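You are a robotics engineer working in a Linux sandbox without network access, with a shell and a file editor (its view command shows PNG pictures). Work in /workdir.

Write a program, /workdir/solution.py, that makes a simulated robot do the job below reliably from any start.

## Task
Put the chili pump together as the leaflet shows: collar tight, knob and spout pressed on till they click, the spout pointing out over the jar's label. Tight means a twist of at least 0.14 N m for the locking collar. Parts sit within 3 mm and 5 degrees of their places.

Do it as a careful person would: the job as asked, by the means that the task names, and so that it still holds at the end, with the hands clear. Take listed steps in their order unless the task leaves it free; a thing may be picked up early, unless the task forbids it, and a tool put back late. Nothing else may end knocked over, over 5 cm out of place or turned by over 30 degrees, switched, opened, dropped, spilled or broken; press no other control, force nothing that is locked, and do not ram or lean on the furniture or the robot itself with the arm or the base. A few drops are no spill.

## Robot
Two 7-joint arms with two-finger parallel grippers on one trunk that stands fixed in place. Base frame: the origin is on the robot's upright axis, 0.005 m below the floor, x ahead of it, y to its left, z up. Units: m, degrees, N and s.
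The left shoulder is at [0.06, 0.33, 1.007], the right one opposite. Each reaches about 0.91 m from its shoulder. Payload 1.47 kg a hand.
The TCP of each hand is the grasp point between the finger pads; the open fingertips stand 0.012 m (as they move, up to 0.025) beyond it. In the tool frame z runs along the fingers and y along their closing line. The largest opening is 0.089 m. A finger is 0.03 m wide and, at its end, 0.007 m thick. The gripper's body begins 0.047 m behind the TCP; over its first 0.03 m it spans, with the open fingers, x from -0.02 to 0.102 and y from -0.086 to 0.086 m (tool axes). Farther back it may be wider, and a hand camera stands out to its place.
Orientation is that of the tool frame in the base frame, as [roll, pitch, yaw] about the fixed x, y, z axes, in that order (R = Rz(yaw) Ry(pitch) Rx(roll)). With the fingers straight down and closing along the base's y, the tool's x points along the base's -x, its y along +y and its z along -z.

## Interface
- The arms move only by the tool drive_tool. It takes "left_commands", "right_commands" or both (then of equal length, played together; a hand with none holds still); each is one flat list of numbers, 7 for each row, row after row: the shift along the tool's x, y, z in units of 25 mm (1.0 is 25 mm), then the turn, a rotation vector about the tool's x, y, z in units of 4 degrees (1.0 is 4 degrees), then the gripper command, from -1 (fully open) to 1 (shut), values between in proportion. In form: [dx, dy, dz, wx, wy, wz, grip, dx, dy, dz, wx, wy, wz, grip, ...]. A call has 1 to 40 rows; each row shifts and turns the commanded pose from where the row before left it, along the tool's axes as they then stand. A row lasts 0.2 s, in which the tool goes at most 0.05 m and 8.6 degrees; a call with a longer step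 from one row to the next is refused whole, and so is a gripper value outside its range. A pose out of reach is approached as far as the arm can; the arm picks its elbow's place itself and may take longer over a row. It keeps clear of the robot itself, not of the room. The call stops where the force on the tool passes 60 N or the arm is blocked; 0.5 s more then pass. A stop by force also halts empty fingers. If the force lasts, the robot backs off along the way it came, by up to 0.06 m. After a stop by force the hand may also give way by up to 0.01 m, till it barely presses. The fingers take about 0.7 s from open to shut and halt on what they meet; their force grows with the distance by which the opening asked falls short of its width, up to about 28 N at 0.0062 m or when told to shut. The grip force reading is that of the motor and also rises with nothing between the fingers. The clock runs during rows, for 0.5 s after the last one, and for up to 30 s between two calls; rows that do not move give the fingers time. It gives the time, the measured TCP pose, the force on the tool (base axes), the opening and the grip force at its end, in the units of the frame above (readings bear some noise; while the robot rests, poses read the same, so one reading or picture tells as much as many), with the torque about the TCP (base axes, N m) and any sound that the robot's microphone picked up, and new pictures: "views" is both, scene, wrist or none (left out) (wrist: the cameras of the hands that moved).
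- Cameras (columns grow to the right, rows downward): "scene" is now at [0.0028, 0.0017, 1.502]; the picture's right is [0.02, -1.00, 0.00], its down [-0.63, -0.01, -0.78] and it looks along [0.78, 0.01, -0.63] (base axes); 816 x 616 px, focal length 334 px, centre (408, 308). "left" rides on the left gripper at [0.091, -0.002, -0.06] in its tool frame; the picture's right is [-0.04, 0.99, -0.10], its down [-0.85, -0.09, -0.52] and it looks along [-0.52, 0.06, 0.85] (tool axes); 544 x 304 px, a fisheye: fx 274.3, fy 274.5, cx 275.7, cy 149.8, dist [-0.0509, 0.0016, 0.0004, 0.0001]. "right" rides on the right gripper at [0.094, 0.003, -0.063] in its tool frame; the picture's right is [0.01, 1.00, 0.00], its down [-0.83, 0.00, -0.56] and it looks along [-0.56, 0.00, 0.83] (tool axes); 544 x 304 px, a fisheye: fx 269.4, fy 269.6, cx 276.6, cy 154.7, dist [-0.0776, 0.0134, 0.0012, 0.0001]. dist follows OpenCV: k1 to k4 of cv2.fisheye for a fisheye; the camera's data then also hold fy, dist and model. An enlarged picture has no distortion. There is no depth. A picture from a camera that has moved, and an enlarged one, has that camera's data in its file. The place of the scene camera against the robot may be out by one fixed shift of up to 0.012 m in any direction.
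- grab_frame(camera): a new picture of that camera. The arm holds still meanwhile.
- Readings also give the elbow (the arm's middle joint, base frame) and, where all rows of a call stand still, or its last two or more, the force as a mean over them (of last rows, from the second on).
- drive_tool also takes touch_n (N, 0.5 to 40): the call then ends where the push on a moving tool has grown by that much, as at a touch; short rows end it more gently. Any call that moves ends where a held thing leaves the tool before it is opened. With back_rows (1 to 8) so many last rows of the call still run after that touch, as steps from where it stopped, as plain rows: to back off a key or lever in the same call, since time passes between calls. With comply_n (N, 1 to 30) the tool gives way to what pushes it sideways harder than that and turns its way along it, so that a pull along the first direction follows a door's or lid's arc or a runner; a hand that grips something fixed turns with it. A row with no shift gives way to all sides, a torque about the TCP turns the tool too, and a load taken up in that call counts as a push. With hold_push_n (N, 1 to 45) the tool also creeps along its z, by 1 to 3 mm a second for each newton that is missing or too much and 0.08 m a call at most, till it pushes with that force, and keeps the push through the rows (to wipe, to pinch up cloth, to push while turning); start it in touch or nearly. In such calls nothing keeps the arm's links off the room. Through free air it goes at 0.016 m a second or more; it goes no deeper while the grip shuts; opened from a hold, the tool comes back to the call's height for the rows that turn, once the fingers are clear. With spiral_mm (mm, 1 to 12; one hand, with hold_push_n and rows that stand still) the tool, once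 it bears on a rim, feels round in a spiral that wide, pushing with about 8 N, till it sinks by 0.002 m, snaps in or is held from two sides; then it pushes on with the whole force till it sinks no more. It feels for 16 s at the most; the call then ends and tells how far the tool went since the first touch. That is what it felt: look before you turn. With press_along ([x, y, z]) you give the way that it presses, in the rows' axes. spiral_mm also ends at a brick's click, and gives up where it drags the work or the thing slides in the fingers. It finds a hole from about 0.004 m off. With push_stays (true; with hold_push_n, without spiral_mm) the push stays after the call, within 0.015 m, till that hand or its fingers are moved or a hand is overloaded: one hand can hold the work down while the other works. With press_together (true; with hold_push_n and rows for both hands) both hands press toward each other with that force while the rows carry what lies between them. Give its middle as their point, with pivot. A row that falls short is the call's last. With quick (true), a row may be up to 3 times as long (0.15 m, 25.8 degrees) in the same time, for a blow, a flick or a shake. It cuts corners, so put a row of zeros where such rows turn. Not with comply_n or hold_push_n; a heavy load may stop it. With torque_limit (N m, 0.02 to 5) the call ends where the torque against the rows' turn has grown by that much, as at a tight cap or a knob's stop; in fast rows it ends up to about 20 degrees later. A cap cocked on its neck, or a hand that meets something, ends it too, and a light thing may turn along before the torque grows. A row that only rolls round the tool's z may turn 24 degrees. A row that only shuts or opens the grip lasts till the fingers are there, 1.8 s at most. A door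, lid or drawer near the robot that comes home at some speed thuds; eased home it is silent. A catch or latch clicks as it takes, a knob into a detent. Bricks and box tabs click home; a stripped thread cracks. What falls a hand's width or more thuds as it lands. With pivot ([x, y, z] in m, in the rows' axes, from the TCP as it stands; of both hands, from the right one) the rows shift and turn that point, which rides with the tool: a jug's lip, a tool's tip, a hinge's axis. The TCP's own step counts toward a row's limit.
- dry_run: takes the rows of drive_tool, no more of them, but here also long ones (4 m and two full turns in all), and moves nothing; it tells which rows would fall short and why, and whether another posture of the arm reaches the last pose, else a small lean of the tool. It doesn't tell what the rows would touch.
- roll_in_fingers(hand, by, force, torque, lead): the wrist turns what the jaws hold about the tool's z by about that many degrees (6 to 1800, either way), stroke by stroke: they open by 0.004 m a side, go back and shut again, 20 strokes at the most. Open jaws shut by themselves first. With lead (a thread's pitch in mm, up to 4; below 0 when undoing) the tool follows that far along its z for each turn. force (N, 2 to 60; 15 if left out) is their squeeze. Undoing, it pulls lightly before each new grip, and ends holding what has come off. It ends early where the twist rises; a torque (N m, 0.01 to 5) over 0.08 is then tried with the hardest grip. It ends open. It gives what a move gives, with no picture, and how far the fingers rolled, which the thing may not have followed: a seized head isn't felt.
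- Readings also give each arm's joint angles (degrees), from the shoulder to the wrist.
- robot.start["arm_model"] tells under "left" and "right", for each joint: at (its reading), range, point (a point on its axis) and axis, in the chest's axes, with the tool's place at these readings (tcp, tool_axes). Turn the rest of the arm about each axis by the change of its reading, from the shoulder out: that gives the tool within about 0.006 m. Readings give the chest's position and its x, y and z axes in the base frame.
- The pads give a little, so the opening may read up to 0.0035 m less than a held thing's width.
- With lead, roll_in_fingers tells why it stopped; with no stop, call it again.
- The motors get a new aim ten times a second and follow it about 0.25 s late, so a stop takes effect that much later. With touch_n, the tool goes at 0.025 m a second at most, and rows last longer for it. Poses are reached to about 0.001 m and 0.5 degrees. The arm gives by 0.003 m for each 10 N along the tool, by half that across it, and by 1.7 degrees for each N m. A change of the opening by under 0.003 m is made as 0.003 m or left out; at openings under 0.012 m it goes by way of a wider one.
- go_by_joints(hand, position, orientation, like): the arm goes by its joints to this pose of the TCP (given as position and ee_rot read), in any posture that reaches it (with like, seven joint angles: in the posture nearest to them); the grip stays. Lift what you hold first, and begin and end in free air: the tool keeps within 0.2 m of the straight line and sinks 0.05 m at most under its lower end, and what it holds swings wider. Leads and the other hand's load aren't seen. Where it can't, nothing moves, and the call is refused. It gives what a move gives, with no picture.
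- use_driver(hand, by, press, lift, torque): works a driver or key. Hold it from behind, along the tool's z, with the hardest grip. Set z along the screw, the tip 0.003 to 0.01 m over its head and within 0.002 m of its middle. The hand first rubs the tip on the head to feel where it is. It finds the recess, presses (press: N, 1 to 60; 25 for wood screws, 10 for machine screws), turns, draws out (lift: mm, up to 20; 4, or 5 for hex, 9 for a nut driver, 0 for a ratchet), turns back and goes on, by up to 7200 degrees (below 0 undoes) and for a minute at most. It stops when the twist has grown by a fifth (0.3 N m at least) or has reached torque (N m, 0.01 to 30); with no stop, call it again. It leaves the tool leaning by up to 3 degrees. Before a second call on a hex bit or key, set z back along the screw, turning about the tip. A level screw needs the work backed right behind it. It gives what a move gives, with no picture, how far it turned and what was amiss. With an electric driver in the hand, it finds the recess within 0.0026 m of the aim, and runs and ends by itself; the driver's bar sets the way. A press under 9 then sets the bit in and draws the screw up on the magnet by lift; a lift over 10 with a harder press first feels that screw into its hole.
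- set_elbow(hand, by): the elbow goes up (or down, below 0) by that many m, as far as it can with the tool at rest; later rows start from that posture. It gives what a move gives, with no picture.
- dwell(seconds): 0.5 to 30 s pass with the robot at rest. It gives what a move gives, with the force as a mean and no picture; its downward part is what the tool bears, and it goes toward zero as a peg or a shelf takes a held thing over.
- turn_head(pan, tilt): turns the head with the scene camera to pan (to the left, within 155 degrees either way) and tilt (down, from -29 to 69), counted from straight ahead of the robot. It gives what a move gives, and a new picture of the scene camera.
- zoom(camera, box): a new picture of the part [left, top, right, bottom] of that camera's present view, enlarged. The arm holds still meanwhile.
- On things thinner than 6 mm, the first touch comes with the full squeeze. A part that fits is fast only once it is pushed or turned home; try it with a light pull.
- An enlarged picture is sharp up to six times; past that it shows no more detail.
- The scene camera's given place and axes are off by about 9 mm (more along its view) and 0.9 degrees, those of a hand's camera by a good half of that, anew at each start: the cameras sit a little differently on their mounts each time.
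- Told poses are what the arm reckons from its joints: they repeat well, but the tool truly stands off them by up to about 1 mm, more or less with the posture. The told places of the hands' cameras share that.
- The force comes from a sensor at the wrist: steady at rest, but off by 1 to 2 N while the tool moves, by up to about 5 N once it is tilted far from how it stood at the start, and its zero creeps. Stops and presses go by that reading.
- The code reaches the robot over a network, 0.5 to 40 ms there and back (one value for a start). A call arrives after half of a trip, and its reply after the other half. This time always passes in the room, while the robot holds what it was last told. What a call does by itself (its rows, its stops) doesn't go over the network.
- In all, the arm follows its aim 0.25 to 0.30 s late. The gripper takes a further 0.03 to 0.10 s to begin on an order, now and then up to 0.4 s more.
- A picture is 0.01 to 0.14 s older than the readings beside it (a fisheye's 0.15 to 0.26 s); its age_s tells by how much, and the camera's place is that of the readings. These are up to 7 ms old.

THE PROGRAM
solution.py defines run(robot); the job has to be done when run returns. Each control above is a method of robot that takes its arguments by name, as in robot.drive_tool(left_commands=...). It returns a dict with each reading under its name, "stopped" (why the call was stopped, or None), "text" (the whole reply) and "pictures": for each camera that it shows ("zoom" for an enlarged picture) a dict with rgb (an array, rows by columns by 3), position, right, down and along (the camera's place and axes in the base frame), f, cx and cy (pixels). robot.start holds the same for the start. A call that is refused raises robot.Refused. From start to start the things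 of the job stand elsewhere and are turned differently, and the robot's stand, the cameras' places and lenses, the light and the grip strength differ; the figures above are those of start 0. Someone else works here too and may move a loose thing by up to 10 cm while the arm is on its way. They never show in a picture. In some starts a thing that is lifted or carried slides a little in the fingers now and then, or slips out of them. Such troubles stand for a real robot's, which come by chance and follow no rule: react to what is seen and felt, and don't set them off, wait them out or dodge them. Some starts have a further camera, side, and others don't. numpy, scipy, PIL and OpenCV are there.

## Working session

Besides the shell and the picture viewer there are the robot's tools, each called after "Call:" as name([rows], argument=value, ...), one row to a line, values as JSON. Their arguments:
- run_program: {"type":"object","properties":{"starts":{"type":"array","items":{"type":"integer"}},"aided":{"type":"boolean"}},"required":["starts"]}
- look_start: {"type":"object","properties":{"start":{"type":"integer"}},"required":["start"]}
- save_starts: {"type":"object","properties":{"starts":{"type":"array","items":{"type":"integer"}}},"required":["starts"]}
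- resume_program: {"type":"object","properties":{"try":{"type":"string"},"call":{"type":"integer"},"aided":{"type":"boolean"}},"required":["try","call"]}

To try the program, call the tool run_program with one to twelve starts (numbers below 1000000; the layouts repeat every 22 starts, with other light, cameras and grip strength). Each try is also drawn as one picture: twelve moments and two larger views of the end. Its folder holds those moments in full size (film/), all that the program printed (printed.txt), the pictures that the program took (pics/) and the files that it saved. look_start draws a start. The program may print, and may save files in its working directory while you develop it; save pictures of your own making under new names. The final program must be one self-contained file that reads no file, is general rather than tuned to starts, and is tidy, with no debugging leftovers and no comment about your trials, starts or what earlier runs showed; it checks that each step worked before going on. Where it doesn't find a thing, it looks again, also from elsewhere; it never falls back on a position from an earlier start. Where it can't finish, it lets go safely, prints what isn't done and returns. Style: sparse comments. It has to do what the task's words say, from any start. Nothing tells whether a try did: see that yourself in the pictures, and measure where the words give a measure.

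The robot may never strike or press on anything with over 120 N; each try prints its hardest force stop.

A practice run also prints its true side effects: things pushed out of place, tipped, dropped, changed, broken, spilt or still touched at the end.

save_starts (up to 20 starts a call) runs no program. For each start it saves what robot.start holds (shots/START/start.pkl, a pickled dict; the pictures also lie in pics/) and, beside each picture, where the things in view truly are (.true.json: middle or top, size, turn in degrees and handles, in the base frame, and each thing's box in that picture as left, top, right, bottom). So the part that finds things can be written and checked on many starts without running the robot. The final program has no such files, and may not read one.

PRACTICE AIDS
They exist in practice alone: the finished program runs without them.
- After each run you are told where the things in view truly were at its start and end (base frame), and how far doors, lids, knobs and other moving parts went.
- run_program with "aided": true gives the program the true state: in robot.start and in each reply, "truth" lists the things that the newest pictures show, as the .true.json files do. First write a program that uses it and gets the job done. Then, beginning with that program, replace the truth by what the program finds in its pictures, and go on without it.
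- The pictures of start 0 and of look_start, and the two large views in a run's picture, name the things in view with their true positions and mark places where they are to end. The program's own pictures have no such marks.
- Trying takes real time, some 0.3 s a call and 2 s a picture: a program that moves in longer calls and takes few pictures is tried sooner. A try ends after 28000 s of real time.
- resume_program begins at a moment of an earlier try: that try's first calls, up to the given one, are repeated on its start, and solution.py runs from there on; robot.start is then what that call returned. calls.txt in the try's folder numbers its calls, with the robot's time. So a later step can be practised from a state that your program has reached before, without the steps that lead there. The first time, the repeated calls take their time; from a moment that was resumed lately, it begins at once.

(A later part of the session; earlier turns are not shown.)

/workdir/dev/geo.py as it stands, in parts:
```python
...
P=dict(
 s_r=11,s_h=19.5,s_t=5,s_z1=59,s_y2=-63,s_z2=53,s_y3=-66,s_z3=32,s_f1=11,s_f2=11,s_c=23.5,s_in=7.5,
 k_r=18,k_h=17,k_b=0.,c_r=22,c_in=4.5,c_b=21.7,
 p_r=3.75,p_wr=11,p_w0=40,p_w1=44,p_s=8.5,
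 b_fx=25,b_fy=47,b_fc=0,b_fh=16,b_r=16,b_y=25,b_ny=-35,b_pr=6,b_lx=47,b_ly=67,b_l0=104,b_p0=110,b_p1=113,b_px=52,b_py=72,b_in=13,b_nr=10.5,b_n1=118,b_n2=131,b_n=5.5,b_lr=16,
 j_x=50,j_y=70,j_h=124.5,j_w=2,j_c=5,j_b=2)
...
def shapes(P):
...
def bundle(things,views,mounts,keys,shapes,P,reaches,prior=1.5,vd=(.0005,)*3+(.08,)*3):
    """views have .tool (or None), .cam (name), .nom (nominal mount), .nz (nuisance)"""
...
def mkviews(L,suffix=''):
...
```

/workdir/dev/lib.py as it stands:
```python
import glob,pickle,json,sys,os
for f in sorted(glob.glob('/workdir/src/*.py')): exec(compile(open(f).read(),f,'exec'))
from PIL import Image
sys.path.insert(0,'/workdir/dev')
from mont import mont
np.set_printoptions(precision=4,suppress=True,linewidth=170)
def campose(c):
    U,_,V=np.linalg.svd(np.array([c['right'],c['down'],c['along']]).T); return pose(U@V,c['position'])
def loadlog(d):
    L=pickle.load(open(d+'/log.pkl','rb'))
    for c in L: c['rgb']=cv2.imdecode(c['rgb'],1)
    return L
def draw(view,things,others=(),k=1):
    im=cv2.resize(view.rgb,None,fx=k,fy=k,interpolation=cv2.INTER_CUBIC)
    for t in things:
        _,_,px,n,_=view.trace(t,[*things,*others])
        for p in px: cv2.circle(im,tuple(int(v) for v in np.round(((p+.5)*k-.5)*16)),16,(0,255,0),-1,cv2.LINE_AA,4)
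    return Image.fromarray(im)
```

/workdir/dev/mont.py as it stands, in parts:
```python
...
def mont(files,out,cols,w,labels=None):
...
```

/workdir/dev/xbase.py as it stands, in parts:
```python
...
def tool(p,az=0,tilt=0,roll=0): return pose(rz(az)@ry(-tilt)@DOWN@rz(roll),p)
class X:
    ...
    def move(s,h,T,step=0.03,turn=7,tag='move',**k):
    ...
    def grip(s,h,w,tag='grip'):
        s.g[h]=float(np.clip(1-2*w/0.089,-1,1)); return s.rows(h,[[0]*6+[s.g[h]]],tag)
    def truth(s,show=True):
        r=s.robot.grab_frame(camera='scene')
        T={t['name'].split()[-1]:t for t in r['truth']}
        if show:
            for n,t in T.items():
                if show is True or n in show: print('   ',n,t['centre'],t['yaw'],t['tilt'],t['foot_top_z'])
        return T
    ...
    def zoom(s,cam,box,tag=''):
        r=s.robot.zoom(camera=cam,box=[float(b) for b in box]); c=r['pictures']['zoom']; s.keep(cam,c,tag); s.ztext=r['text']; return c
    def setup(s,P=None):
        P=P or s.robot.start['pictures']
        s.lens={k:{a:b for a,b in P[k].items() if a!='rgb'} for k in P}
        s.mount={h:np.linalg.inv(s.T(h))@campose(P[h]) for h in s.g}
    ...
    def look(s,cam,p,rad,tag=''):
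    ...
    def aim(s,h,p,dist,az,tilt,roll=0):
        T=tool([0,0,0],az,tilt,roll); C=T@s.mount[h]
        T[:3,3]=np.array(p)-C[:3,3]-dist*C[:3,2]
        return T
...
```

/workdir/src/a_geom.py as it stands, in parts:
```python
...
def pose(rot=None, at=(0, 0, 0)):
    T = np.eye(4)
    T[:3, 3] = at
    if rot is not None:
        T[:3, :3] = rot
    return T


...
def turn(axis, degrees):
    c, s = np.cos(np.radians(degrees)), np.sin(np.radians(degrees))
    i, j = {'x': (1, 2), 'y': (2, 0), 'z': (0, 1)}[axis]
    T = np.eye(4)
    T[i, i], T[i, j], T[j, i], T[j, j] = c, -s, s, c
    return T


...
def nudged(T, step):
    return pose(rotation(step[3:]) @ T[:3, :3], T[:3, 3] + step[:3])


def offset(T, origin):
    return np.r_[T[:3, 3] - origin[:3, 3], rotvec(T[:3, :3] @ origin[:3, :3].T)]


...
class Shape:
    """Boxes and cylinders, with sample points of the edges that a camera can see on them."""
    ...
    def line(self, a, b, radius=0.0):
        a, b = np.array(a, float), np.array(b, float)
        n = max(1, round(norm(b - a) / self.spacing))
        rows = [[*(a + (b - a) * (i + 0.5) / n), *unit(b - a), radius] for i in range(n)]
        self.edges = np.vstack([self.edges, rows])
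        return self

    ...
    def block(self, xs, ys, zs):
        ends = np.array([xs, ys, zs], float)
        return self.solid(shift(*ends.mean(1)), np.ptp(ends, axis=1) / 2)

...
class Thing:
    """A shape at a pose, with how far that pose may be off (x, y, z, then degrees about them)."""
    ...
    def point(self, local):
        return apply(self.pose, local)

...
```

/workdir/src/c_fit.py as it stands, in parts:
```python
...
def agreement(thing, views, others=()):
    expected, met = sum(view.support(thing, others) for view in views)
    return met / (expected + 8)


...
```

View /workdir/view/a.png

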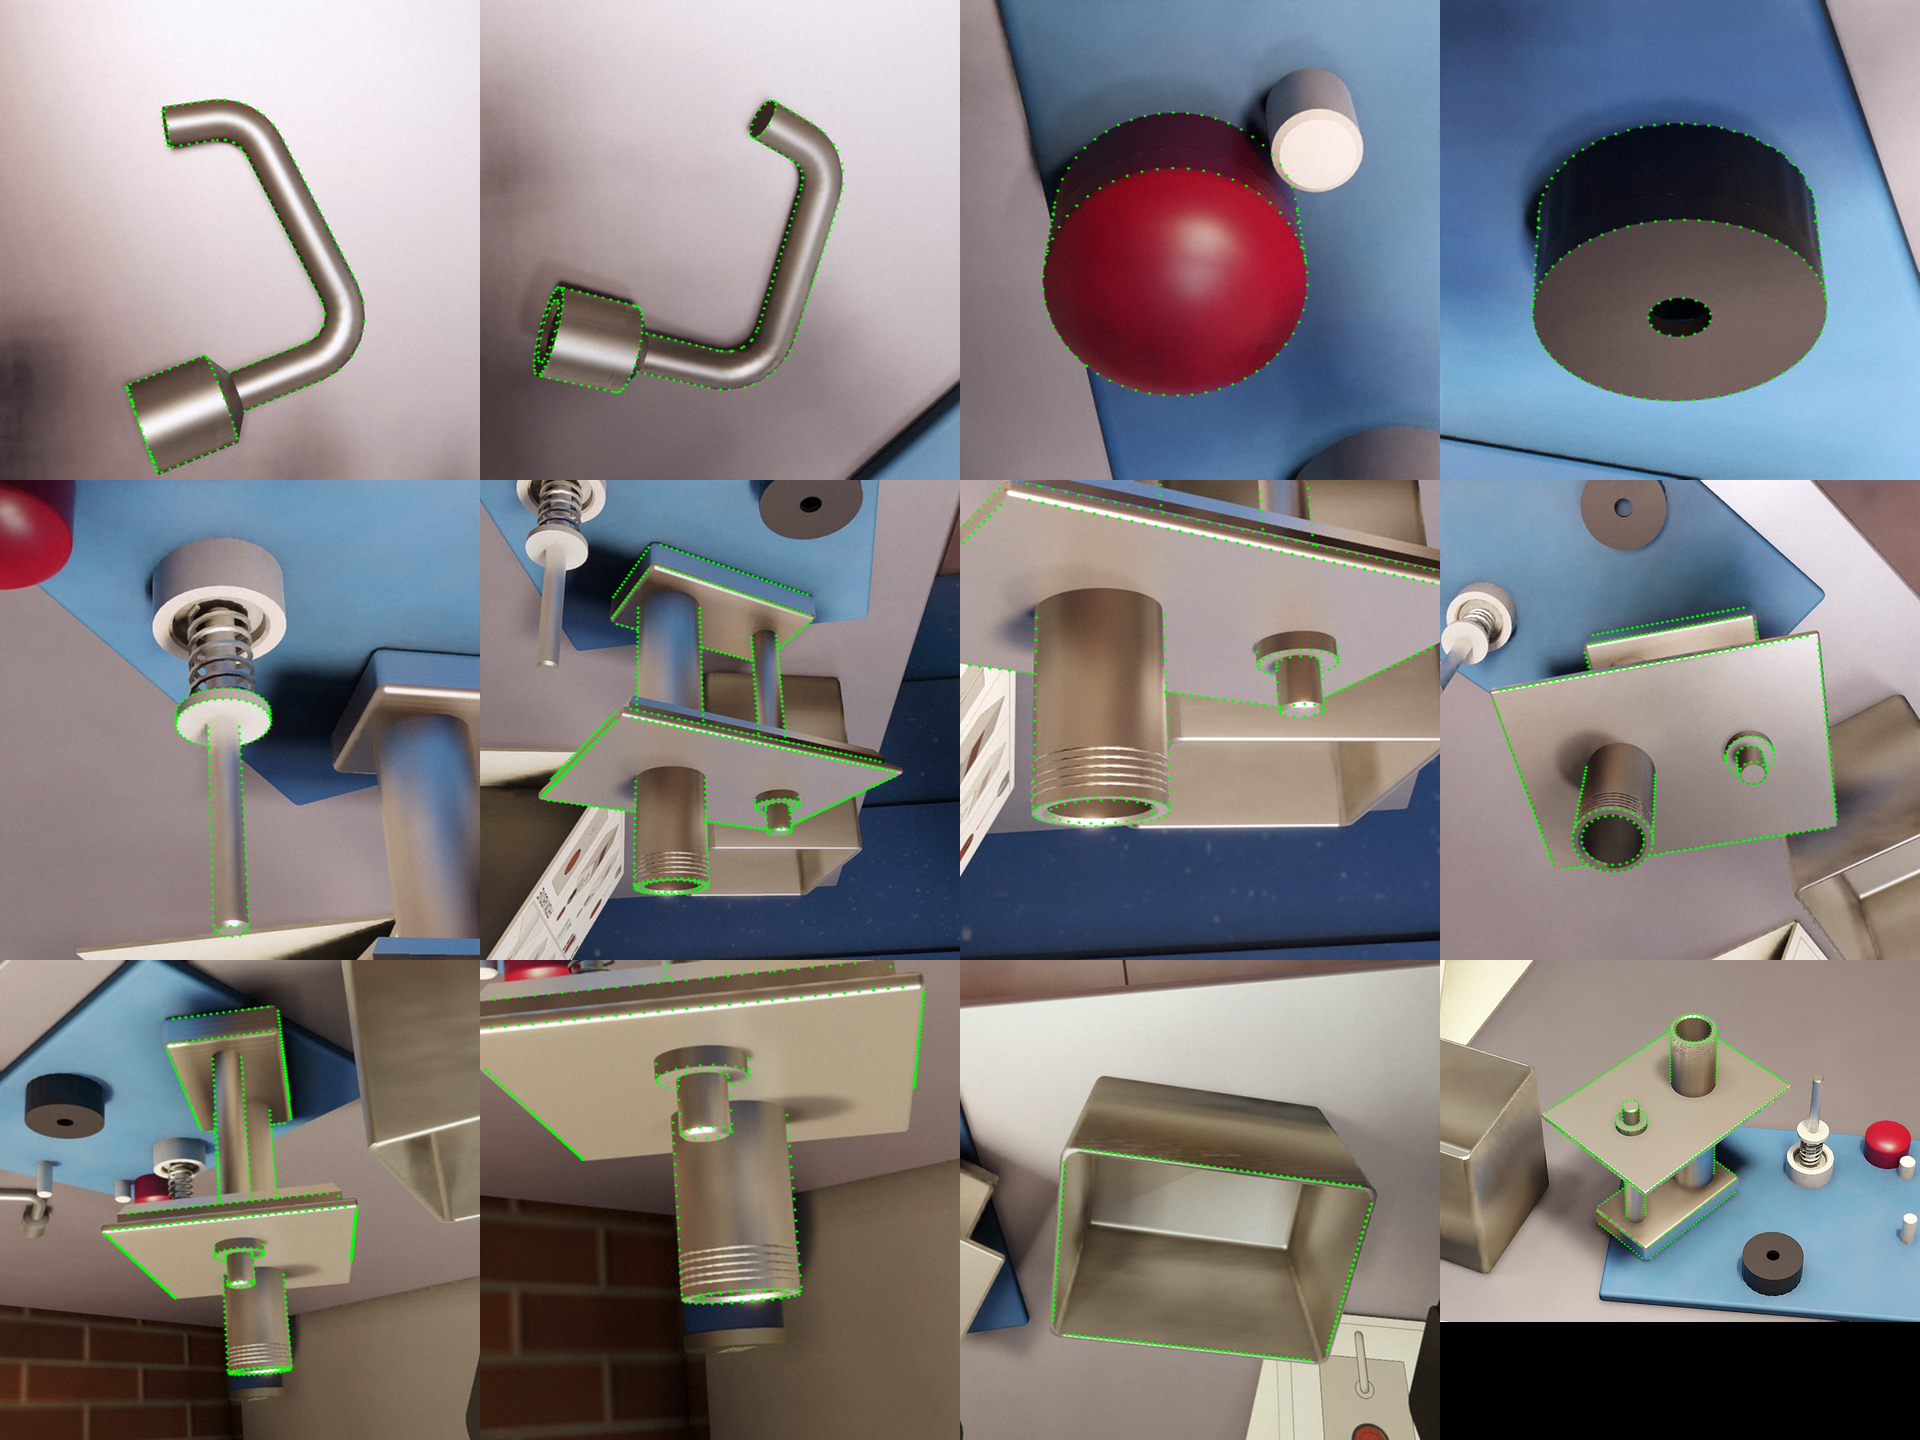

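```bash
cd /workdir; sed -i "/print('look',cam/d" dev/xbase.py; cat > dev/e3.py <<'E'
def run(robot):
    x=X(robot); x.setup()
    home={h:x.T(h) for h in x.g}
    home['left']=tool([.35,.5,1.08]); home['right']=tool([.42,-.22,1.08])
    for h in home: x.move(h,home[h],tag=None)
    T=x.truth(False); json.dump(T,open('truth.json','w'))
    sp=np.array(T['spout']['centre'])
    x.look('scene',sp,.06,'spout')
    for h,az in (('right',30),('left',-28)):
        x.move(h,tool([sp[0]-.08,sp[1]-.03,1.0],az),tag=None)
        for w in (0.089,0.055,0.02):
            x.grip(h,w,None)
            for y in ((-1,1) if w>.03 else (0,)):
                x.look(h,(x.T(h)@[0,y*(w/2+.004),0.003,1])[:3],.03,'finger')
        x.grip(h,.089,None)
        x.zoom(h,[100,110,450,304],'finger')
        for tilt,roll,z in ((0,0,.99),(25,0,.99),(0,80,.99),(0,-80,.99),(20,-160,.98),(0,-80,1.02)):
            A=tool([sp[0]-.07*np.cos(np.radians(az)),sp[1]-.07*np.sin(np.radians(az)),z],az,tilt,roll)
            if roll==0 and tilt: A=x.aim(h,sp,.40,az,tilt)
            if abs(roll)==80: A[:3,3]+=A[:3,0]*.04
            x.move(h,A,tag=None); print(x.r[h+'_joint angles'],(x.T(h)-A)[:3,3])
            x.look(h,sp,.058,'spout')
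        x.move(h,home[h],tag=None)
E
cat dev/xbase.py dev/e3.py > solution.py
```

```text
(no output)
```

Call:
run_program(starts=[8,17,30,39], aided=true)

```text
start 8: the program ran to its end; ended at 54 s after 52 calls; force stops 0; side effects: none; picture: runs/008_start8/film.png
truly, at the start (base frame, m): pump jar middle [0.527, 0.41, 0.807], turned -163.0 degrees; pump body middle [0.571, 0.248, 0.836], turned -74.0 degrees; pump plunger middle [0.646, 0.158, 0.805], turned -151.0 degrees; locking collar middle [0.722, 0.125, 0.759], turned 45.0 degrees; plunger knob middle [0.626, 0.104, 0.766], turned -1.0 degrees; pump spout middle [0.694, 0.029, 0.753], turned 97.0 degrees; pump parts board middle [0.597, 0.166, 0.762], turned -76.0 degrees
truly, at the end (base frame, m): pump jar middle [0.527, 0.41, 0.807], turned -163.0 degrees; pump body middle [0.571, 0.248, 0.836], turned -74.0 degrees; pump plunger middle [0.646, 0.158, 0.805], turned -151.0 degrees; locking collar middle [0.722, 0.125, 0.759], turned 45.0 degrees; plunger knob middle [0.626, 0.104, 0.766], turned -1.0 degrees; pump spout middle [0.694, 0.029, 0.753], turned 97.0 degrees
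[17.7, 44.0, 23.7, 52.3, -16.3, 86.6, -173.6] [-0.0002  0.0003 -0.0004]
[-87.2, 14.2, 118.3, 133.1, -24.0, 30.0, -163.0] [ 0.0002 -0.0005 -0.    ]
[-121.7, -49.9, 125.9, 54.1, 38.0, 90.9, -112.6] [ 0.0005 -0.0002  0.0002]
[-147.1, -39.2, 174.7, 58.0, 2.9, 82.8, -175.4] [-0.0212  0.0367 -0.0004]
[-146.8, -39.3, 174.6, 57.6, 2.5, 83.0, -175.6] [-0.008   0.0003  0.01  ]
[-146.7, -39.4, 174.5, 57.5, 2.5, 83.1, -175.5] [-0.022   0.039  -0.0298]
[-124.0, -43.8, 126.1, 65.4, 33.8, 86.0, 160.7] [-0.0001  0.0003  0.0005]
[-37.7, -23.6, 58.8, 140.4, 43.3, 33.3, 142.3] [ 0.0005  0.0007 -0.0009]
[-11.1, 43.6, 55.8, 67.1, -34.7, 85.6, 111.1] [-0.0003  0.0002 -0.0002]
[64.5, 75.1, -108.1, 65.4, 83.3, 112.2, 175.2] [0.0122 0.0235 0.0003]
[63.9, 76.7, -110.6, 65.3, 86.0, 113.9, 175.1] [-0.0122 -0.0083  0.0101]
[63.9, 76.7, -110.5, 65.3, 86.0, 113.9, 175.1] [ 0.0123  0.0232 -0.0299]

start 17: the program ran to its end; ended at 50 s after 52 calls; force stops 0; side effects: none; picture: runs/008_start17/film.png
truly, at the start (base frame, m): pump jar middle [0.659, 0.332, 0.799], turned 90.0 degrees; pump body middle [0.614, 0.148, 0.827], turned 148.0 degrees; pump plunger middle [0.664, 0.082, 0.796], turned -83.0 degrees; locking collar middle [0.529, 0.085, 0.756], turned 118.0 degrees; plunger knob middle [0.731, 0.161, 0.748], turned 10.0 degrees; pump spout middle [0.635, 0.003, 0.754], turned 17.0 degrees; pump parts board middle [0.617, 0.094, 0.753], turned -81.0 degrees; pump leaflet middle [0.807, 0.58, 0.869], turned -74.0 degrees
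truly, at the end (base frame, m): pump jar middle [0.659, 0.332, 0.799], turned 90.0 degrees; pump body middle [0.614, 0.148, 0.827], turned 148.0 degrees; pump plunger middle [0.664, 0.082, 0.796], turned -83.0 degrees; locking collar middle [0.529, 0.085, 0.756], turned 118.0 degrees; plunger knob middle [0.731, 0.161, 0.748], turned 10.0 degrees; pump spout middle [0.635, 0.003, 0.754], turned 17.0 degrees
[16.9, 24.9, 17.2, 81.2, -7.4, 75.0, -175.5] [-0.0001 -0.0007  0.0004]
[-99.7, 30.6, 128.4, 150.1, -47.0, 31.6, -145.5] [-0.0002  0.0006  0.    ]
[-107.2, -32.5, 126.5, 82.2, 25.9, 78.3, -111.5] [-0.0002 -0.0003 -0.0004]
[-145.3, -22.5, 175.0, 83.8, 1.5, 73.8, -175.4] [-0.0225  0.0379  0.    ]
[-145.0, -22.7, 174.9, 83.6, 1.1, 73.9, -175.5] [-0.0091  0.0013  0.0089]
[-144.6, -22.5, 174.8, 83.7, 0.7, 73.8, -175.4] [-0.0234  0.0399 -0.0304]
[-103.8, -44.2, 107.7, 79.5, 41.4, 85.7, 158.2] [ 0.0002  0.0004 -0.0002]
[-35.9, -43.3, 60.7, 139.3, 54.1, 49.0, 145.9] [ 0.0002 -0.001  -0.0004]
[-111.6, -34.2, 120.9, 82.9, 29.2, 79.4, 80.2] [0.0004 0.0003 0.0007]
[-105.3, -83.2, 61.1, 78.7, 88.5, 119.4, 175.0] [0.0117 0.0233 0.0013]
[-105.0, -83.4, 61.1, 79.1, 88.5, 119.2, 175.0] [-0.0141 -0.0094  0.0097]
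[-105.0, -83.4, 61.1, 79.0, 88.5, 119.3, 175.0] [ 0.0104  0.0221 -0.0303]

start 30: the program ran to its end; ended at 51 s after 52 calls; force stops 0; side effects: none; picture: runs/008_start30/film.png
truly, at the start (base frame, m): pump jar middle [0.527, 0.41, 0.807], turned -163.0 degrees; pump body middle [0.571, 0.249, 0.836], turned -74.0 degrees; pump plunger middle [0.645, 0.158, 0.805], turned -151.0 degrees; locking collar middle [0.722, 0.125, 0.759], turned 45.0 degrees; plunger knob middle [0.626, 0.104, 0.766], turned -1.0 degrees; pump spout middle [0.695, 0.028, 0.753], turned 98.0 degrees; pump leaflet middle [0.753, 0.601, 0.877], turned -93.0 degrees
truly, at the end (base frame, m): pump jar middle [0.527, 0.41, 0.807], turned -163.0 degrees; pump body middle [0.571, 0.249, 0.836], turned -74.0 degrees; pump plunger middle [0.645, 0.158, 0.805], turned -151.0 degrees; locking collar middle [0.722, 0.125, 0.759], turned 45.0 degrees; plunger knob middle [0.626, 0.104, 0.766], turned -1.0 degrees; pump spout middle [0.695, 0.028, 0.753], turned 98.0 degrees; pump parts board middle [0.597, 0.166, 0.762], turned -76.0 degrees
[-124.0, -55.8, 114.6, 50.2, 49.1, 95.4, 161.5] [ 0.0002  0.0001 -0.0002]
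[-60.6, -34.4, 77.3, 124.9, 53.8, 47.7, 139.2] [-0.0001 -0.0003 -0.0004]
[-89.7, -80.0, 68.2, 98.5, 82.3, 96.3, 175.2] [-0.0429 -0.0649 -0.0011]
[-123.9, -68.3, 85.6, 50.7, 75.2, 107.2, 72.2] [-0.0005  0.001  -0.0003]
[-97.5, -70.7, 81.4, 87.1, 82.9, 82.8, -17.3] [ 0.0001  0.0001 -0.0001]
[-128.1, -65.8, 85.9, 43.6, 75.6, 110.1, 75.0] [ 0.0003 -0.0004 -0.0006]
[-121.7, -48.0, 118.0, 63.7, 41.0, 89.2, 157.9] [ 0.0003 -0.0001  0.0005]
[-43.5, -29.2, 66.2, 137.4, 48.7, 37.2, 142.9] [ 0.0007  0.0004 -0.0018]
[-129.1, -41.9, 130.4, 66.2, 30.4, 84.7, 78.4] [ 0.0005 -0.0012 -0.0009]
[-115.2, -71.3, 77.7, 64.3, 77.9, 109.2, 175.3] [0.0116 0.0226 0.    ]
[-115.9, -73.5, 74.3, 64.1, 81.4, 111.3, 175.5] [-0.0121 -0.0086  0.01  ]
[-115.9, -73.4, 74.4, 64.1, 81.4, 111.3, 175.5] [ 0.0123  0.0228 -0.0301]

start 39: the program ran to its end; ended at 50 s after 52 calls; force stops 0; side effects: none; picture: runs/008_start39/film.png
truly, at the start (base frame, m): pump jar middle [0.659, 0.332, 0.799], turned 90.0 degrees; pump body middle [0.614, 0.148, 0.827], turned 148.0 degrees; pump plunger middle [0.664, 0.082, 0.796], turned -83.0 degrees; locking collar middle [0.529, 0.085, 0.756], turned 118.0 degrees; plunger knob middle [0.731, 0.161, 0.748], turned 10.0 degrees; pump spout middle [0.635, 0.003, 0.754], turned 17.0 degrees; pump parts board middle [0.617, 0.094, 0.753], turned -81.0 degrees; pump leaflet middle [0.807, 0.58, 0.869], turned -74.0 degrees
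truly, at the end (base frame, m): pump jar middle [0.659, 0.332, 0.799], turned 90.0 degrees; pump body middle [0.614, 0.148, 0.827], turned 148.0 degrees; pump plunger middle [0.664, 0.082, 0.796], turned -83.0 degrees; locking collar middle [0.529, 0.085, 0.756], turned 118.0 degrees; plunger knob middle [0.731, 0.161, 0.748], turned 10.0 degrees; pump spout middle [0.635, 0.003, 0.754], turned 17.0 degrees
[16.5, 25.2, 17.8, 80.9, -7.6, 75.2, -175.5] [0.0003 0.0002 0.0003]
[-96.6, 30.6, 129.2, 143.2, -42.3, 37.3, -148.7] [-0.0004  0.0004 -0.0005]
[-107.5, -33.6, 125.9, 81.1, 27.0, 79.6, -112.0] [ 0.     -0.0002 -0.0014]
[-145.2, -22.9, 175.0, 83.2, 1.1, 74.1, -175.4] [-0.0216  0.0384 -0.0006]
[-144.7, -22.5, 174.8, 83.9, 0.5, 73.5, -175.4] [-0.0092  0.0017  0.0093]
[-144.7, -22.5, 174.8, 83.9, 0.5, 73.6, -175.4] [-0.0229  0.0395 -0.0306]
[-104.2, -41.6, 110.5, 80.7, 39.0, 83.5, 159.3] [-0.0003 -0.0002  0.0006]
[-26.3, -41.1, 60.7, 148.3, 55.4, 39.8, 147.5] [ 0.0008 -0.0008 -0.0003]
[-112.2, -32.9, 122.6, 83.6, 27.7, 78.6, 81.1] [-0.0012  0.0007  0.0006]
[-105.0, -82.1, 62.6, 78.2, 87.3, 118.5, 175.4] [0.0115 0.0215 0.0002]
[-104.9, -82.1, 62.5, 78.3, 87.2, 118.5, 175.4] [-0.0132 -0.0096  0.01  ]
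[-104.9, -82.1, 62.5, 78.3, 87.2, 118.5, 175.4] [ 0.0114  0.022  -0.0299]
```

```bash
cd /workdir; cat > dev/fing.py <<'E'
from geo import *
P.update(s_r=11,s_h=20,s_t=4.95,s_z1=58,s_y2=-62,s_z2=50,s_y3=-66,s_z3=30,s_f1=12,s_f2=12,s_in=7.7)
out=[]
for s in (8,17,30,39):
    d=f'runs/008_start{s}'; V=mkviews(loadlog(d),str(s)); views=[v for v in V if v.tag=='spout']; tr=json.load(open(d+'/truth.json'))['spout']
    S=shapes(P); best=None; c=np.array(tr['centre'])
    for sgn in (1,-1):
      for yaw in range(0,360,15):
        T=turn('z',yaw)@turn('y',99*sgn); T[:3,3]=c-T[:3,:3]@[0,-.03,.0315]; t=Thing('spout',S['spout'],T); v=views[0]; v.camera.doubt=(0,)*6
        fit([t],[v],(.02,.012,.008,.004,.002)); a=agreement(t,[v])
        if best is None or a>best[0]: best=(a,t.pose)
    sp=best[1]; sp[:3,3]=c-sp[:3,:3]@[0,-.03,.0315]
    things=[Thing('spout',S['spout'],sp,(.001,)*3+(5,)*3)]
    for v in views: v.sees=lambda t:True; v.screen=lambda t:True
    mounts={k+str(s):np.zeros(6) for k in ('scene','left','right')}
    import io,contextlib
    with contextlib.redirect_stdout(io.StringIO()): bundle(things,views,mounts,[],shapes,P,(.02,.015,.01,.008,.006,.004))
    t=things[0]; t.pose[:3,3]=c-t.pose[:3,:3]@[0,-.03,.0315]; t.doubt=(.0005,)*3+(5,)*3
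    bundle(things,views,mounts,[],shapes,P,(.006,.004,.002,.001,.001))
    print(s,t.point([0,-.03,.0315])-c,np.array([agreement(t,[v]) for v in views]).round(2))
    for v in V:
        if v.tag=='finger': out.append((v.c,v.cam,nudged(v.nom,mounts[v.cam]),v.nom))
pickle.dump(out,open('dev/fing.pkl','wb'))
mont([Image.fromarray(o[0]['rgb']) for o in out[:6]],'view/a.png',3,544)
E
python3 dev/fing.py
```

```text
scene8 [3.96 2.99 2.99] [-0.51  0.35 -0.14] sd [4.37 4.55 3.34] [0.28 0.26 0.34]
left8 [-8.08  2.19  9.56] [-0.75  0.27 -0.02] sd [1.17 1.3  1.01] [0.22 0.23 0.22]
right8 [ 4.52  1.05 -2.75] [0.09 0.21 0.55] sd [1.36 1.27 1.01] [0.2  0.25 0.22]
8 [0.0006 0.0002 0.0001] [0.76 0.88 0.82 0.87 0.9  0.9  0.89 0.86 0.78 0.89 0.85 0.91 0.91]

scene17 [-1.7  -4.2   7.62] [ 0.23 -0.33  0.03] sd [4.51 4.28 2.79] [0.25 0.27 0.31]
left17 [ 5.47 -5.57  3.39] [-0.35  0.23  0.31] sd [1.04 1.41 0.82] [0.21 0.19 0.23]
right17 [3.38 2.07 6.04] [ 0.2  -0.23  0.04] sd [1.04 1.18 0.85] [0.19 0.19 0.23]
17 [ 0.0005 -0.      0.0006] [0.93 0.9  0.89 0.92 0.9  0.9  0.9  0.93 0.87 0.67 0.91 0.9  0.91]

scene30 [-2.75 -4.88 -5.82] [ 1.26  0.01 -0.12] sd [4.46 4.59 3.52] [0.28 0.27 0.35]
left30 [ 3.62  0.05 -3.15] [-0.06 -0.46  0.21] sd [1.09 1.22 1.02] [0.19 0.21 0.21]
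right30 [11.08  2.64  4.26] [-0.05 -0.09  0.08] sd [0.8  1.08 0.74] [0.15 0.15 0.21]
30 [-0.0002 -0.0001 -0.0001] [0.75 0.9  0.81 0.92 0.91 0.92 0.92 0.86 0.79 0.9  0.9  0.9  0.9 ]

scene39 [ 0.55 -3.3  -4.88] [ 0.2   0.08 -0.07] sd [4.45 4.15 2.57] [0.25 0.27 0.3 ]
left39 [-0.16  3.31  6.03] [ 0.01  0.39 -0.15] sd [0.98 1.39 0.83] [0.21 0.19 0.23]
right39 [ 4.95 -6.51  7.55] [ 0.29  0.55 -0.01] sd [0.99 1.11 0.86] [0.18 0.19 0.24]
39 [-0.0001 -0.0008  0.0001] [0.94 0.93 0.92 0.94 0.91 0.91 0.92 0.94 0.83 0.8  0.59 0.93 0.92]
```

View /workdir/view/a.png

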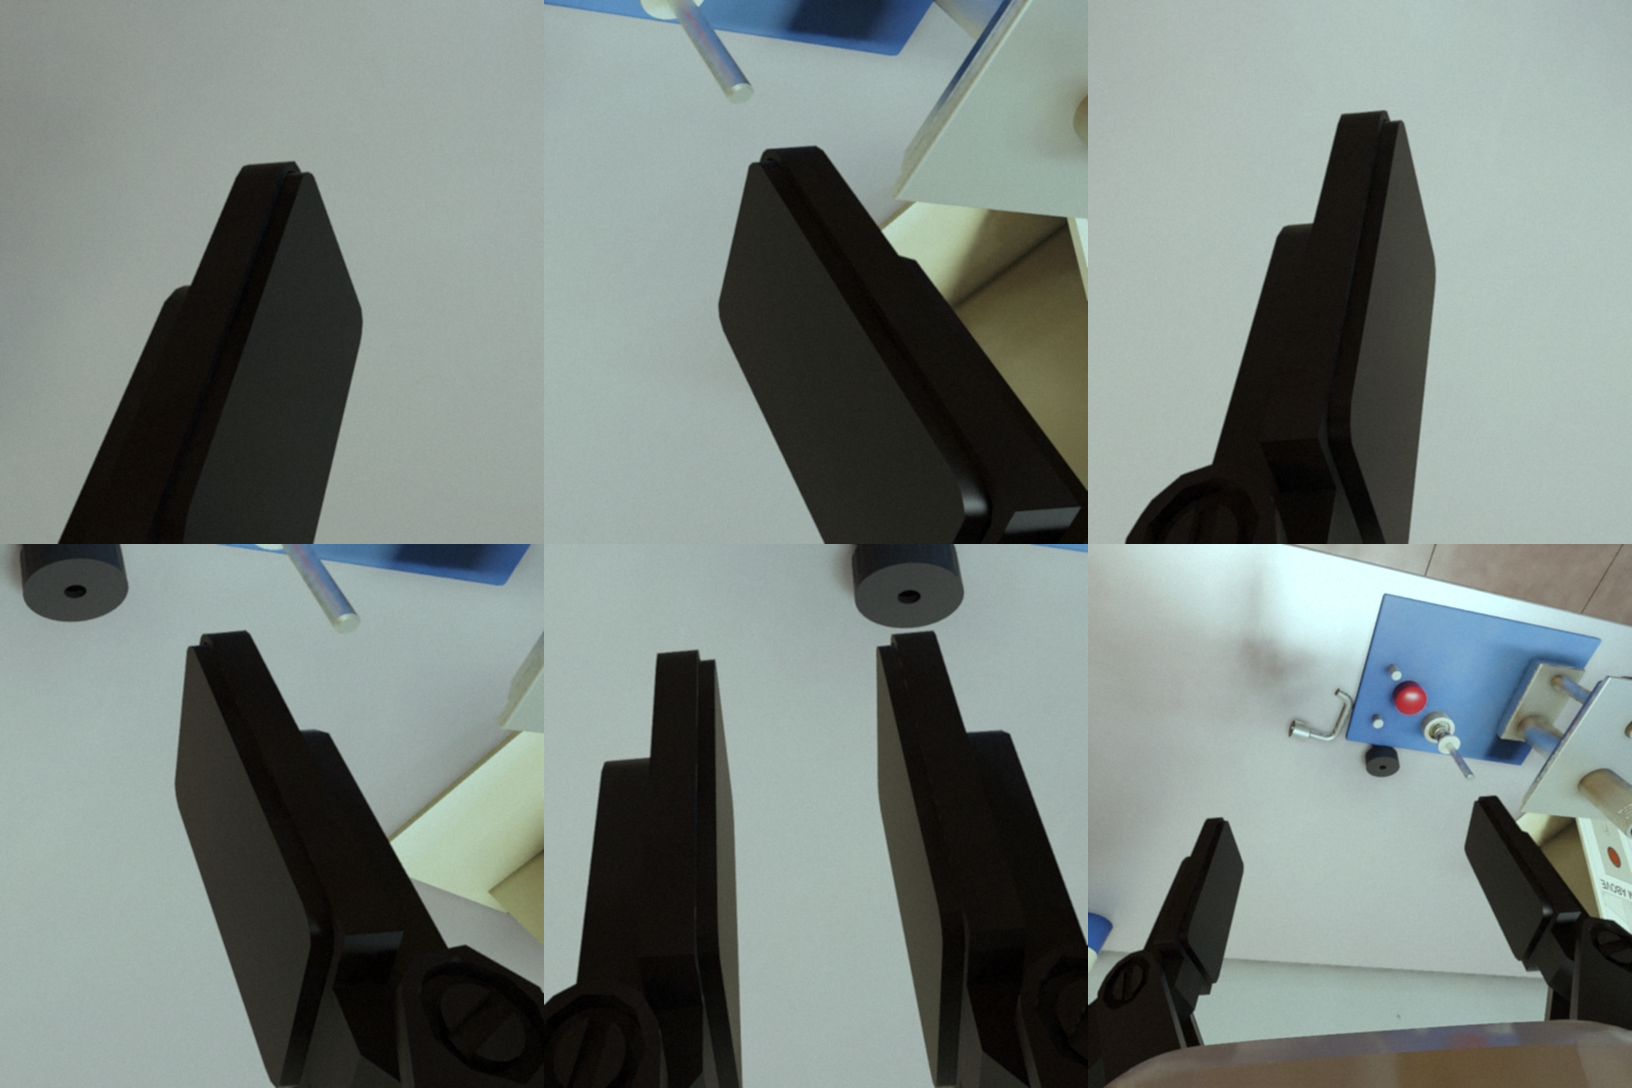

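```bash
cd /workdir; cat > dev/fing2.py <<'E'
from geo import *
import io,contextlib
P.update(s_r=11,s_h=20,s_t=4.95,s_z1=58,s_y2=-62,s_z2=50,s_y3=-66,s_z3=30,s_f1=12,s_f2=12,s_in=7.7)
SP=shapes(P)['spout']
F=dict(a=15,b=1,c=16,t=6.5,d=1,t2=12.5,f=7.5,h=0,gx=18.5,n=15)
def fshape(w,F):
    g=type('G',(),{k:v/1000 for k,v in F.items()}); h=w/2+g.h; tip=np.sqrt(.055**2-(w/2-.009)**2)-.030; S=Shape(.0011)
    for s in (-1,1):
        S.line((-g.a,s*h,tip-.036),(-g.a,s*h,tip-.006)).line((-.011,s*h,tip-g.b),(.011,s*h,tip-g.b))
        S.line((g.c,s*(h+g.t),tip-.014),(g.c,s*(h+g.t),tip-.004)).line((.015,s*(h+.0025),tip-g.d),(.015,s*(h+.006),tip-g.d))
        S.line((.008,s*(h+g.t2),tip-.028),(.008,s*(h+g.t2),tip-.012)).line((.007,s*(h+.009),tip-g.f),(.007,s*(h+.012),tip-g.f))
    S.line((g.gx,-.02,-.048),(g.gx,.02,-.048)); S.block((1,1.1),(1,1.1),(1,1.1))
    return S
def fs(F): return {'spout':SP,**{n:fshape(w,F) for n,w in W.items()}}
prev={o[1]:offset(o[2],o[3]) for o in pickle.load(open('dev/fing.pkl','rb'))}
views=[];things=[];W={};mounts={}
for s in (8,17,30,39):
    d=f'runs/008_start{s}'; V=mkviews(loadlog(d),str(s)); tr=json.load(open(d+'/truth.json'))['spout']; best=None; c=np.array(tr['centre'])
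    for sgn in (1,-1):
      for yaw in range(0,360,15):
        T=turn('z',yaw)@turn('y',99*sgn); T[:3,3]=c-T[:3,:3]@[0,-.03,.0315]; t=Thing('spout',SP,T); v=V[0]; v.camera.doubt=(0,)*6
        fit([t],[v],(.02,.012,.008,.004,.002)); a=agreement(t,[v])
        if best is None or a>best[0]: best=(a,t.pose)
    sp=best[1]; sp[:3,3]=c-sp[:3,:3]@[0,-.03,.0315]; t=Thing('spout',SP,sp,(.002,)*3+(5,)*3); things.append(t); t.c=c
    for v in V[1:]:
        mounts[v.cam]=prev[v.cam].copy(); v.screen=lambda t:False
        if v.tag=='spout': v.sees=lambda o,t=t:o is t
        else:
            w=v.c['w'][v.c['cam']]; n='f%.4f'%w
            if n not in W:
                W[n]=w; o=Thing(n,None,np.eye(4),(0,)*6); o.intool=True; o.rel=np.eye(4); things.append(o)
            v.sees=lambda o,n=n:o.name==n
        views.append(v)
with contextlib.redirect_stdout(io.StringIO()): bundle(things,views,mounts,['gx'],fs,F,(.004,.003,.002),3)
bundle(things,views,mounts,[k for k in F if k not in 'n'],fs,F,(.002,.0015,.001,.0006,.0004,.0003),1.)
for t in things:
    if t.name=='spout': print(t.point([0,-.03,.0315])-t.c)
print(np.array([v.camera.nz for v in views if v.tag=='spout']).std(0)*[1000,1000,1000,57,57,57])
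ims=[]
for v in views:
    if v.tag=='finger':
        t=[t for t in things if v.sees(t)][0]; t.pose=nudged(v.tool,v.camera.nz); ims.append(draw(v,[t]))
mont([ims[i] for i in (0,4,5,9,22,47)],'view/a.png',3,544)
pickle.dump(mounts,open('dev/mounts.pkl','wb'))
E
python3 dev/fing2.py
```

```text
a=14.37(0.07) b=-0.53(0.07) c=16.05(0.08) t=6.91(0.03) d=-0.56(0.08) t2=13.90(0.03) f=8.33(0.09) h=0.01(0.01) gx=27.59(0.41)
right8 [ 5.87  0.41 -2.19] [0.04 0.1  0.31] sd [0.11 0.15 0.13] [0.06 0.07 0.06]
left8 [-7.12  1.86 12.06] [-0.64  0.07 -0.24] sd [0.09 0.13 0.13] [0.05 0.08 0.05]
right17 [2.26 0.48 7.47] [ 0.04 -0.1  -0.04] sd [0.09 0.13 0.09] [0.04 0.06 0.05]
left17 [ 4.25 -5.52  4.5 ] [-0.29  0.39  0.19] sd [0.1  0.14 0.13] [0.05 0.07 0.05]
right30 [ 9.85 -0.11  5.49] [-0.27  0.07 -0.33] sd [0.09 0.13 0.13] [0.04 0.05 0.05]
left30 [ 1.64  3.18 -4.06] [ 0.56 -0.02 -0.01] sd [0.1  0.13 0.14] [0.04 0.06 0.05]
right39 [ 3.74 -5.43  8.82] [0.34 0.7  0.42] sd [0.1  0.14 0.13] [0.05 0.07 0.06]
left39 [-0.59  3.89  6.55] [-0.02  0.43  0.17] sd [0.09 0.13 0.07] [0.05 0.07 0.05]
[ 0.0001  0.0003 -0.0006]
[ 0.0009 -0.0003 -0.0007]
[ 0.0002  0.0003 -0.0016]
[ 0.0002 -0.0014 -0.0009]
[0.282  0.6341 0.4958 0.0589 0.0454 0.0665]
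```

View /workdir/view/a.png

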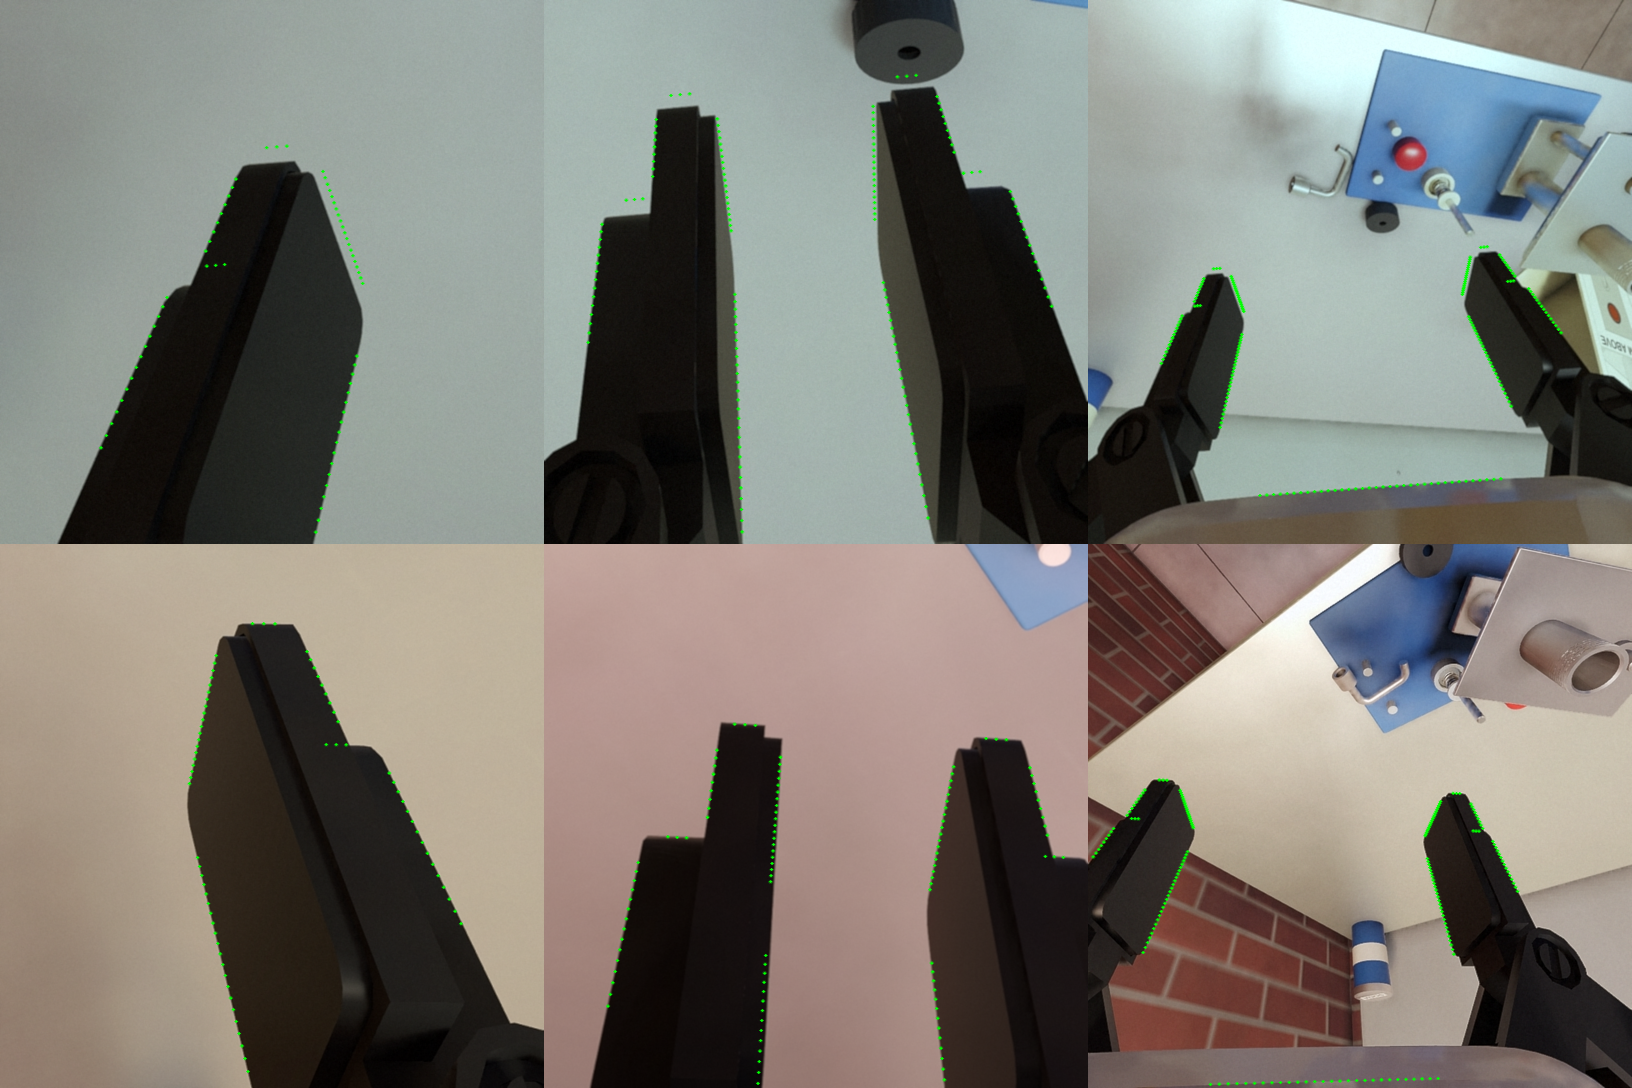

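```bash
cd /workdir; python3 - <<'E'
s=open('dev/fing2.py').read()
s=s.replace("S.line((g.gx,-.02,-.048),(g.gx,.02,-.048)); S.block((1,1.1),(1,1.1),(1,1.1))","[S.block((-.014,.015),(s*(h+.0003),s*(h+.0068)),(tip-.044,tip-.0015)) for s in (-1,1)]")
s=s.replace("F=dict(a=15,b=1,c=16,t=6.5,d=1,t2=12.5,f=7.5,h=0,gx=18.5,n=15)","F=dict(a=15,b=0,c=16,t=7,d=0,t2=14,f=8.5,h=0)").replace("['gx']","[]").replace("(h+.009)","(h+.010)").replace("(h+.012)","(h+.0135)")
s+='''
print('finger only')
for cam in mounts:
  for sel in ((0,1,2,3,4,5),(0,1,4),(0,1)):
    vs=[v for v in views if v.cam==cam and v.tag=='finger']; vs=[vs[i] for i in sel]; m={cam:np.r_[mounts[cam][:3],0,0,0]}
    with contextlib.redirect_stdout(io.StringIO()): bundle([t for t in things if any(v.sees(t) for v in vs)],vs,m,[],fs,F,(.003,.002,.001,.0006,.0003,.0002))
    d=m[cam]-mounts[cam]; print(cam,len(sel),(d[:3]*1000).round(2),np.degrees(d[3:]).round(2))
'''
open('dev/fing2.py','w').write(s)
E
python3 dev/fing2.py
```

```text
a=14.34(0.07) b=0.36(0.37) c=16.07(0.08) t=6.91(0.03) d=0.30(0.37) t2=13.91(0.03) f=9.21(0.37) h=0.00(0.01)
right8 [ 6.07  0.39 -0.37] [ 0.06 -0.07  0.29] sd [0.1  0.15 0.39] [0.05 0.08 0.05]
left8 [-7.18  1.8  11.06] [-0.66  0.16 -0.27] sd [0.09 0.13 0.38] [0.05 0.07 0.05]
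right17 [2.33 0.46 6.69] [ 0.04 -0.15 -0.05] sd [0.09 0.14 0.39] [0.05 0.07 0.05]
left17 [ 4.29 -5.54  3.65] [-0.3   0.37  0.18] sd [0.1  0.14 0.39] [0.05 0.07 0.05]
right30 [ 9.88 -0.1   4.61] [-0.26  0.07 -0.33] sd [0.09 0.13 0.39] [0.04 0.05 0.05]
left30 [ 1.71  3.21 -4.85] [ 0.57 -0.06  0.  ] sd [0.1  0.13 0.39] [0.04 0.06 0.05]
right39 [ 3.73 -5.47  7.88] [0.32 0.73 0.4 ] sd [0.1  0.14 0.39] [0.05 0.07 0.06]
left39 [-0.65  3.9   5.41] [-0.02  0.55  0.17] sd [0.09 0.14 0.39] [0.05 0.07 0.05]
[ 0.0004  0.0004 -0.0011]
[ 0.001  -0.0002  0.0002]
[ 0.0001  0.0003 -0.0007]
[-0.0001 -0.0013 -0.0002]
[0.2923 0.6193 0.4397 0.0574 0.0432 0.0673]
finger only
right8 6 [-0.2  -0.03 -0.3 ] [-0.01  0.18 -0.01]
right8 3 [-0.27 -0.08 -0.42] [-0.02  0.23 -0.03]
right8 2 [-0.31 -0.06 -0.51] [-0.01  0.28 -0.02]
left8 6 [-0.03  0.09 -0.03] [0.04 0.02 0.02]
left8 3 [-0.1   0.07 -0.14] [0.04 0.09 0.01]
left8 2 [-0.15  0.27 -0.26] [0.1  0.16 0.09]
right17 6 [-0.12  0.19 -0.16] [0.05 0.11 0.07]
right17 3 [-0.26  0.1  -0.53] [0.03 0.29 0.03]
right17 2 [-0.25  0.37 -0.44] [0.09 0.24 0.13]
left17 6 [-0.19 -0.13 -0.23] [-0.04  0.16 -0.05]
left17 3 [-0.37 -0.18 -0.56] [-0.04  0.35 -0.08]
left17 2 [-0.22  0.   -0.34] [ 0.01  0.2  -0.01]
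right30 6 [ 0.06 -0.05  0.14] [ 0.02 -0.07 -0.04]
right30 3 [-0.17 -0.13 -0.31] [ 0.    0.17 -0.06]
right30 2 [-0.2   0.32 -0.36] [0.1  0.2  0.09]
left30 6 [-0.08  0.15 -0.13] [0.03 0.07 0.05]
left30 3 [-0.24  0.11 -0.36] [0.02 0.21 0.04]
left30 2 [-0.22 -0.14 -0.31] [-0.04  0.17 -0.04]
right39 6 [-0.07 -0.01 -0.06] [ 0.    0.05 -0.01]
right39 3 [-0.27 -0.15 -0.2 ] [-0.03  0.16 -0.08]
right39 2 [-0.03  0.18  0.19] [ 0.07 -0.08  0.04]
left39 6 [-0.01  0.06 -0.02] [0.   0.01 0.03]
left39 3 [-0.14  0.09 -0.19] [0.01 0.13 0.04]
left39 2 [ 0.06 -0.33  0.24] [-0.1  -0.13 -0.11]
```

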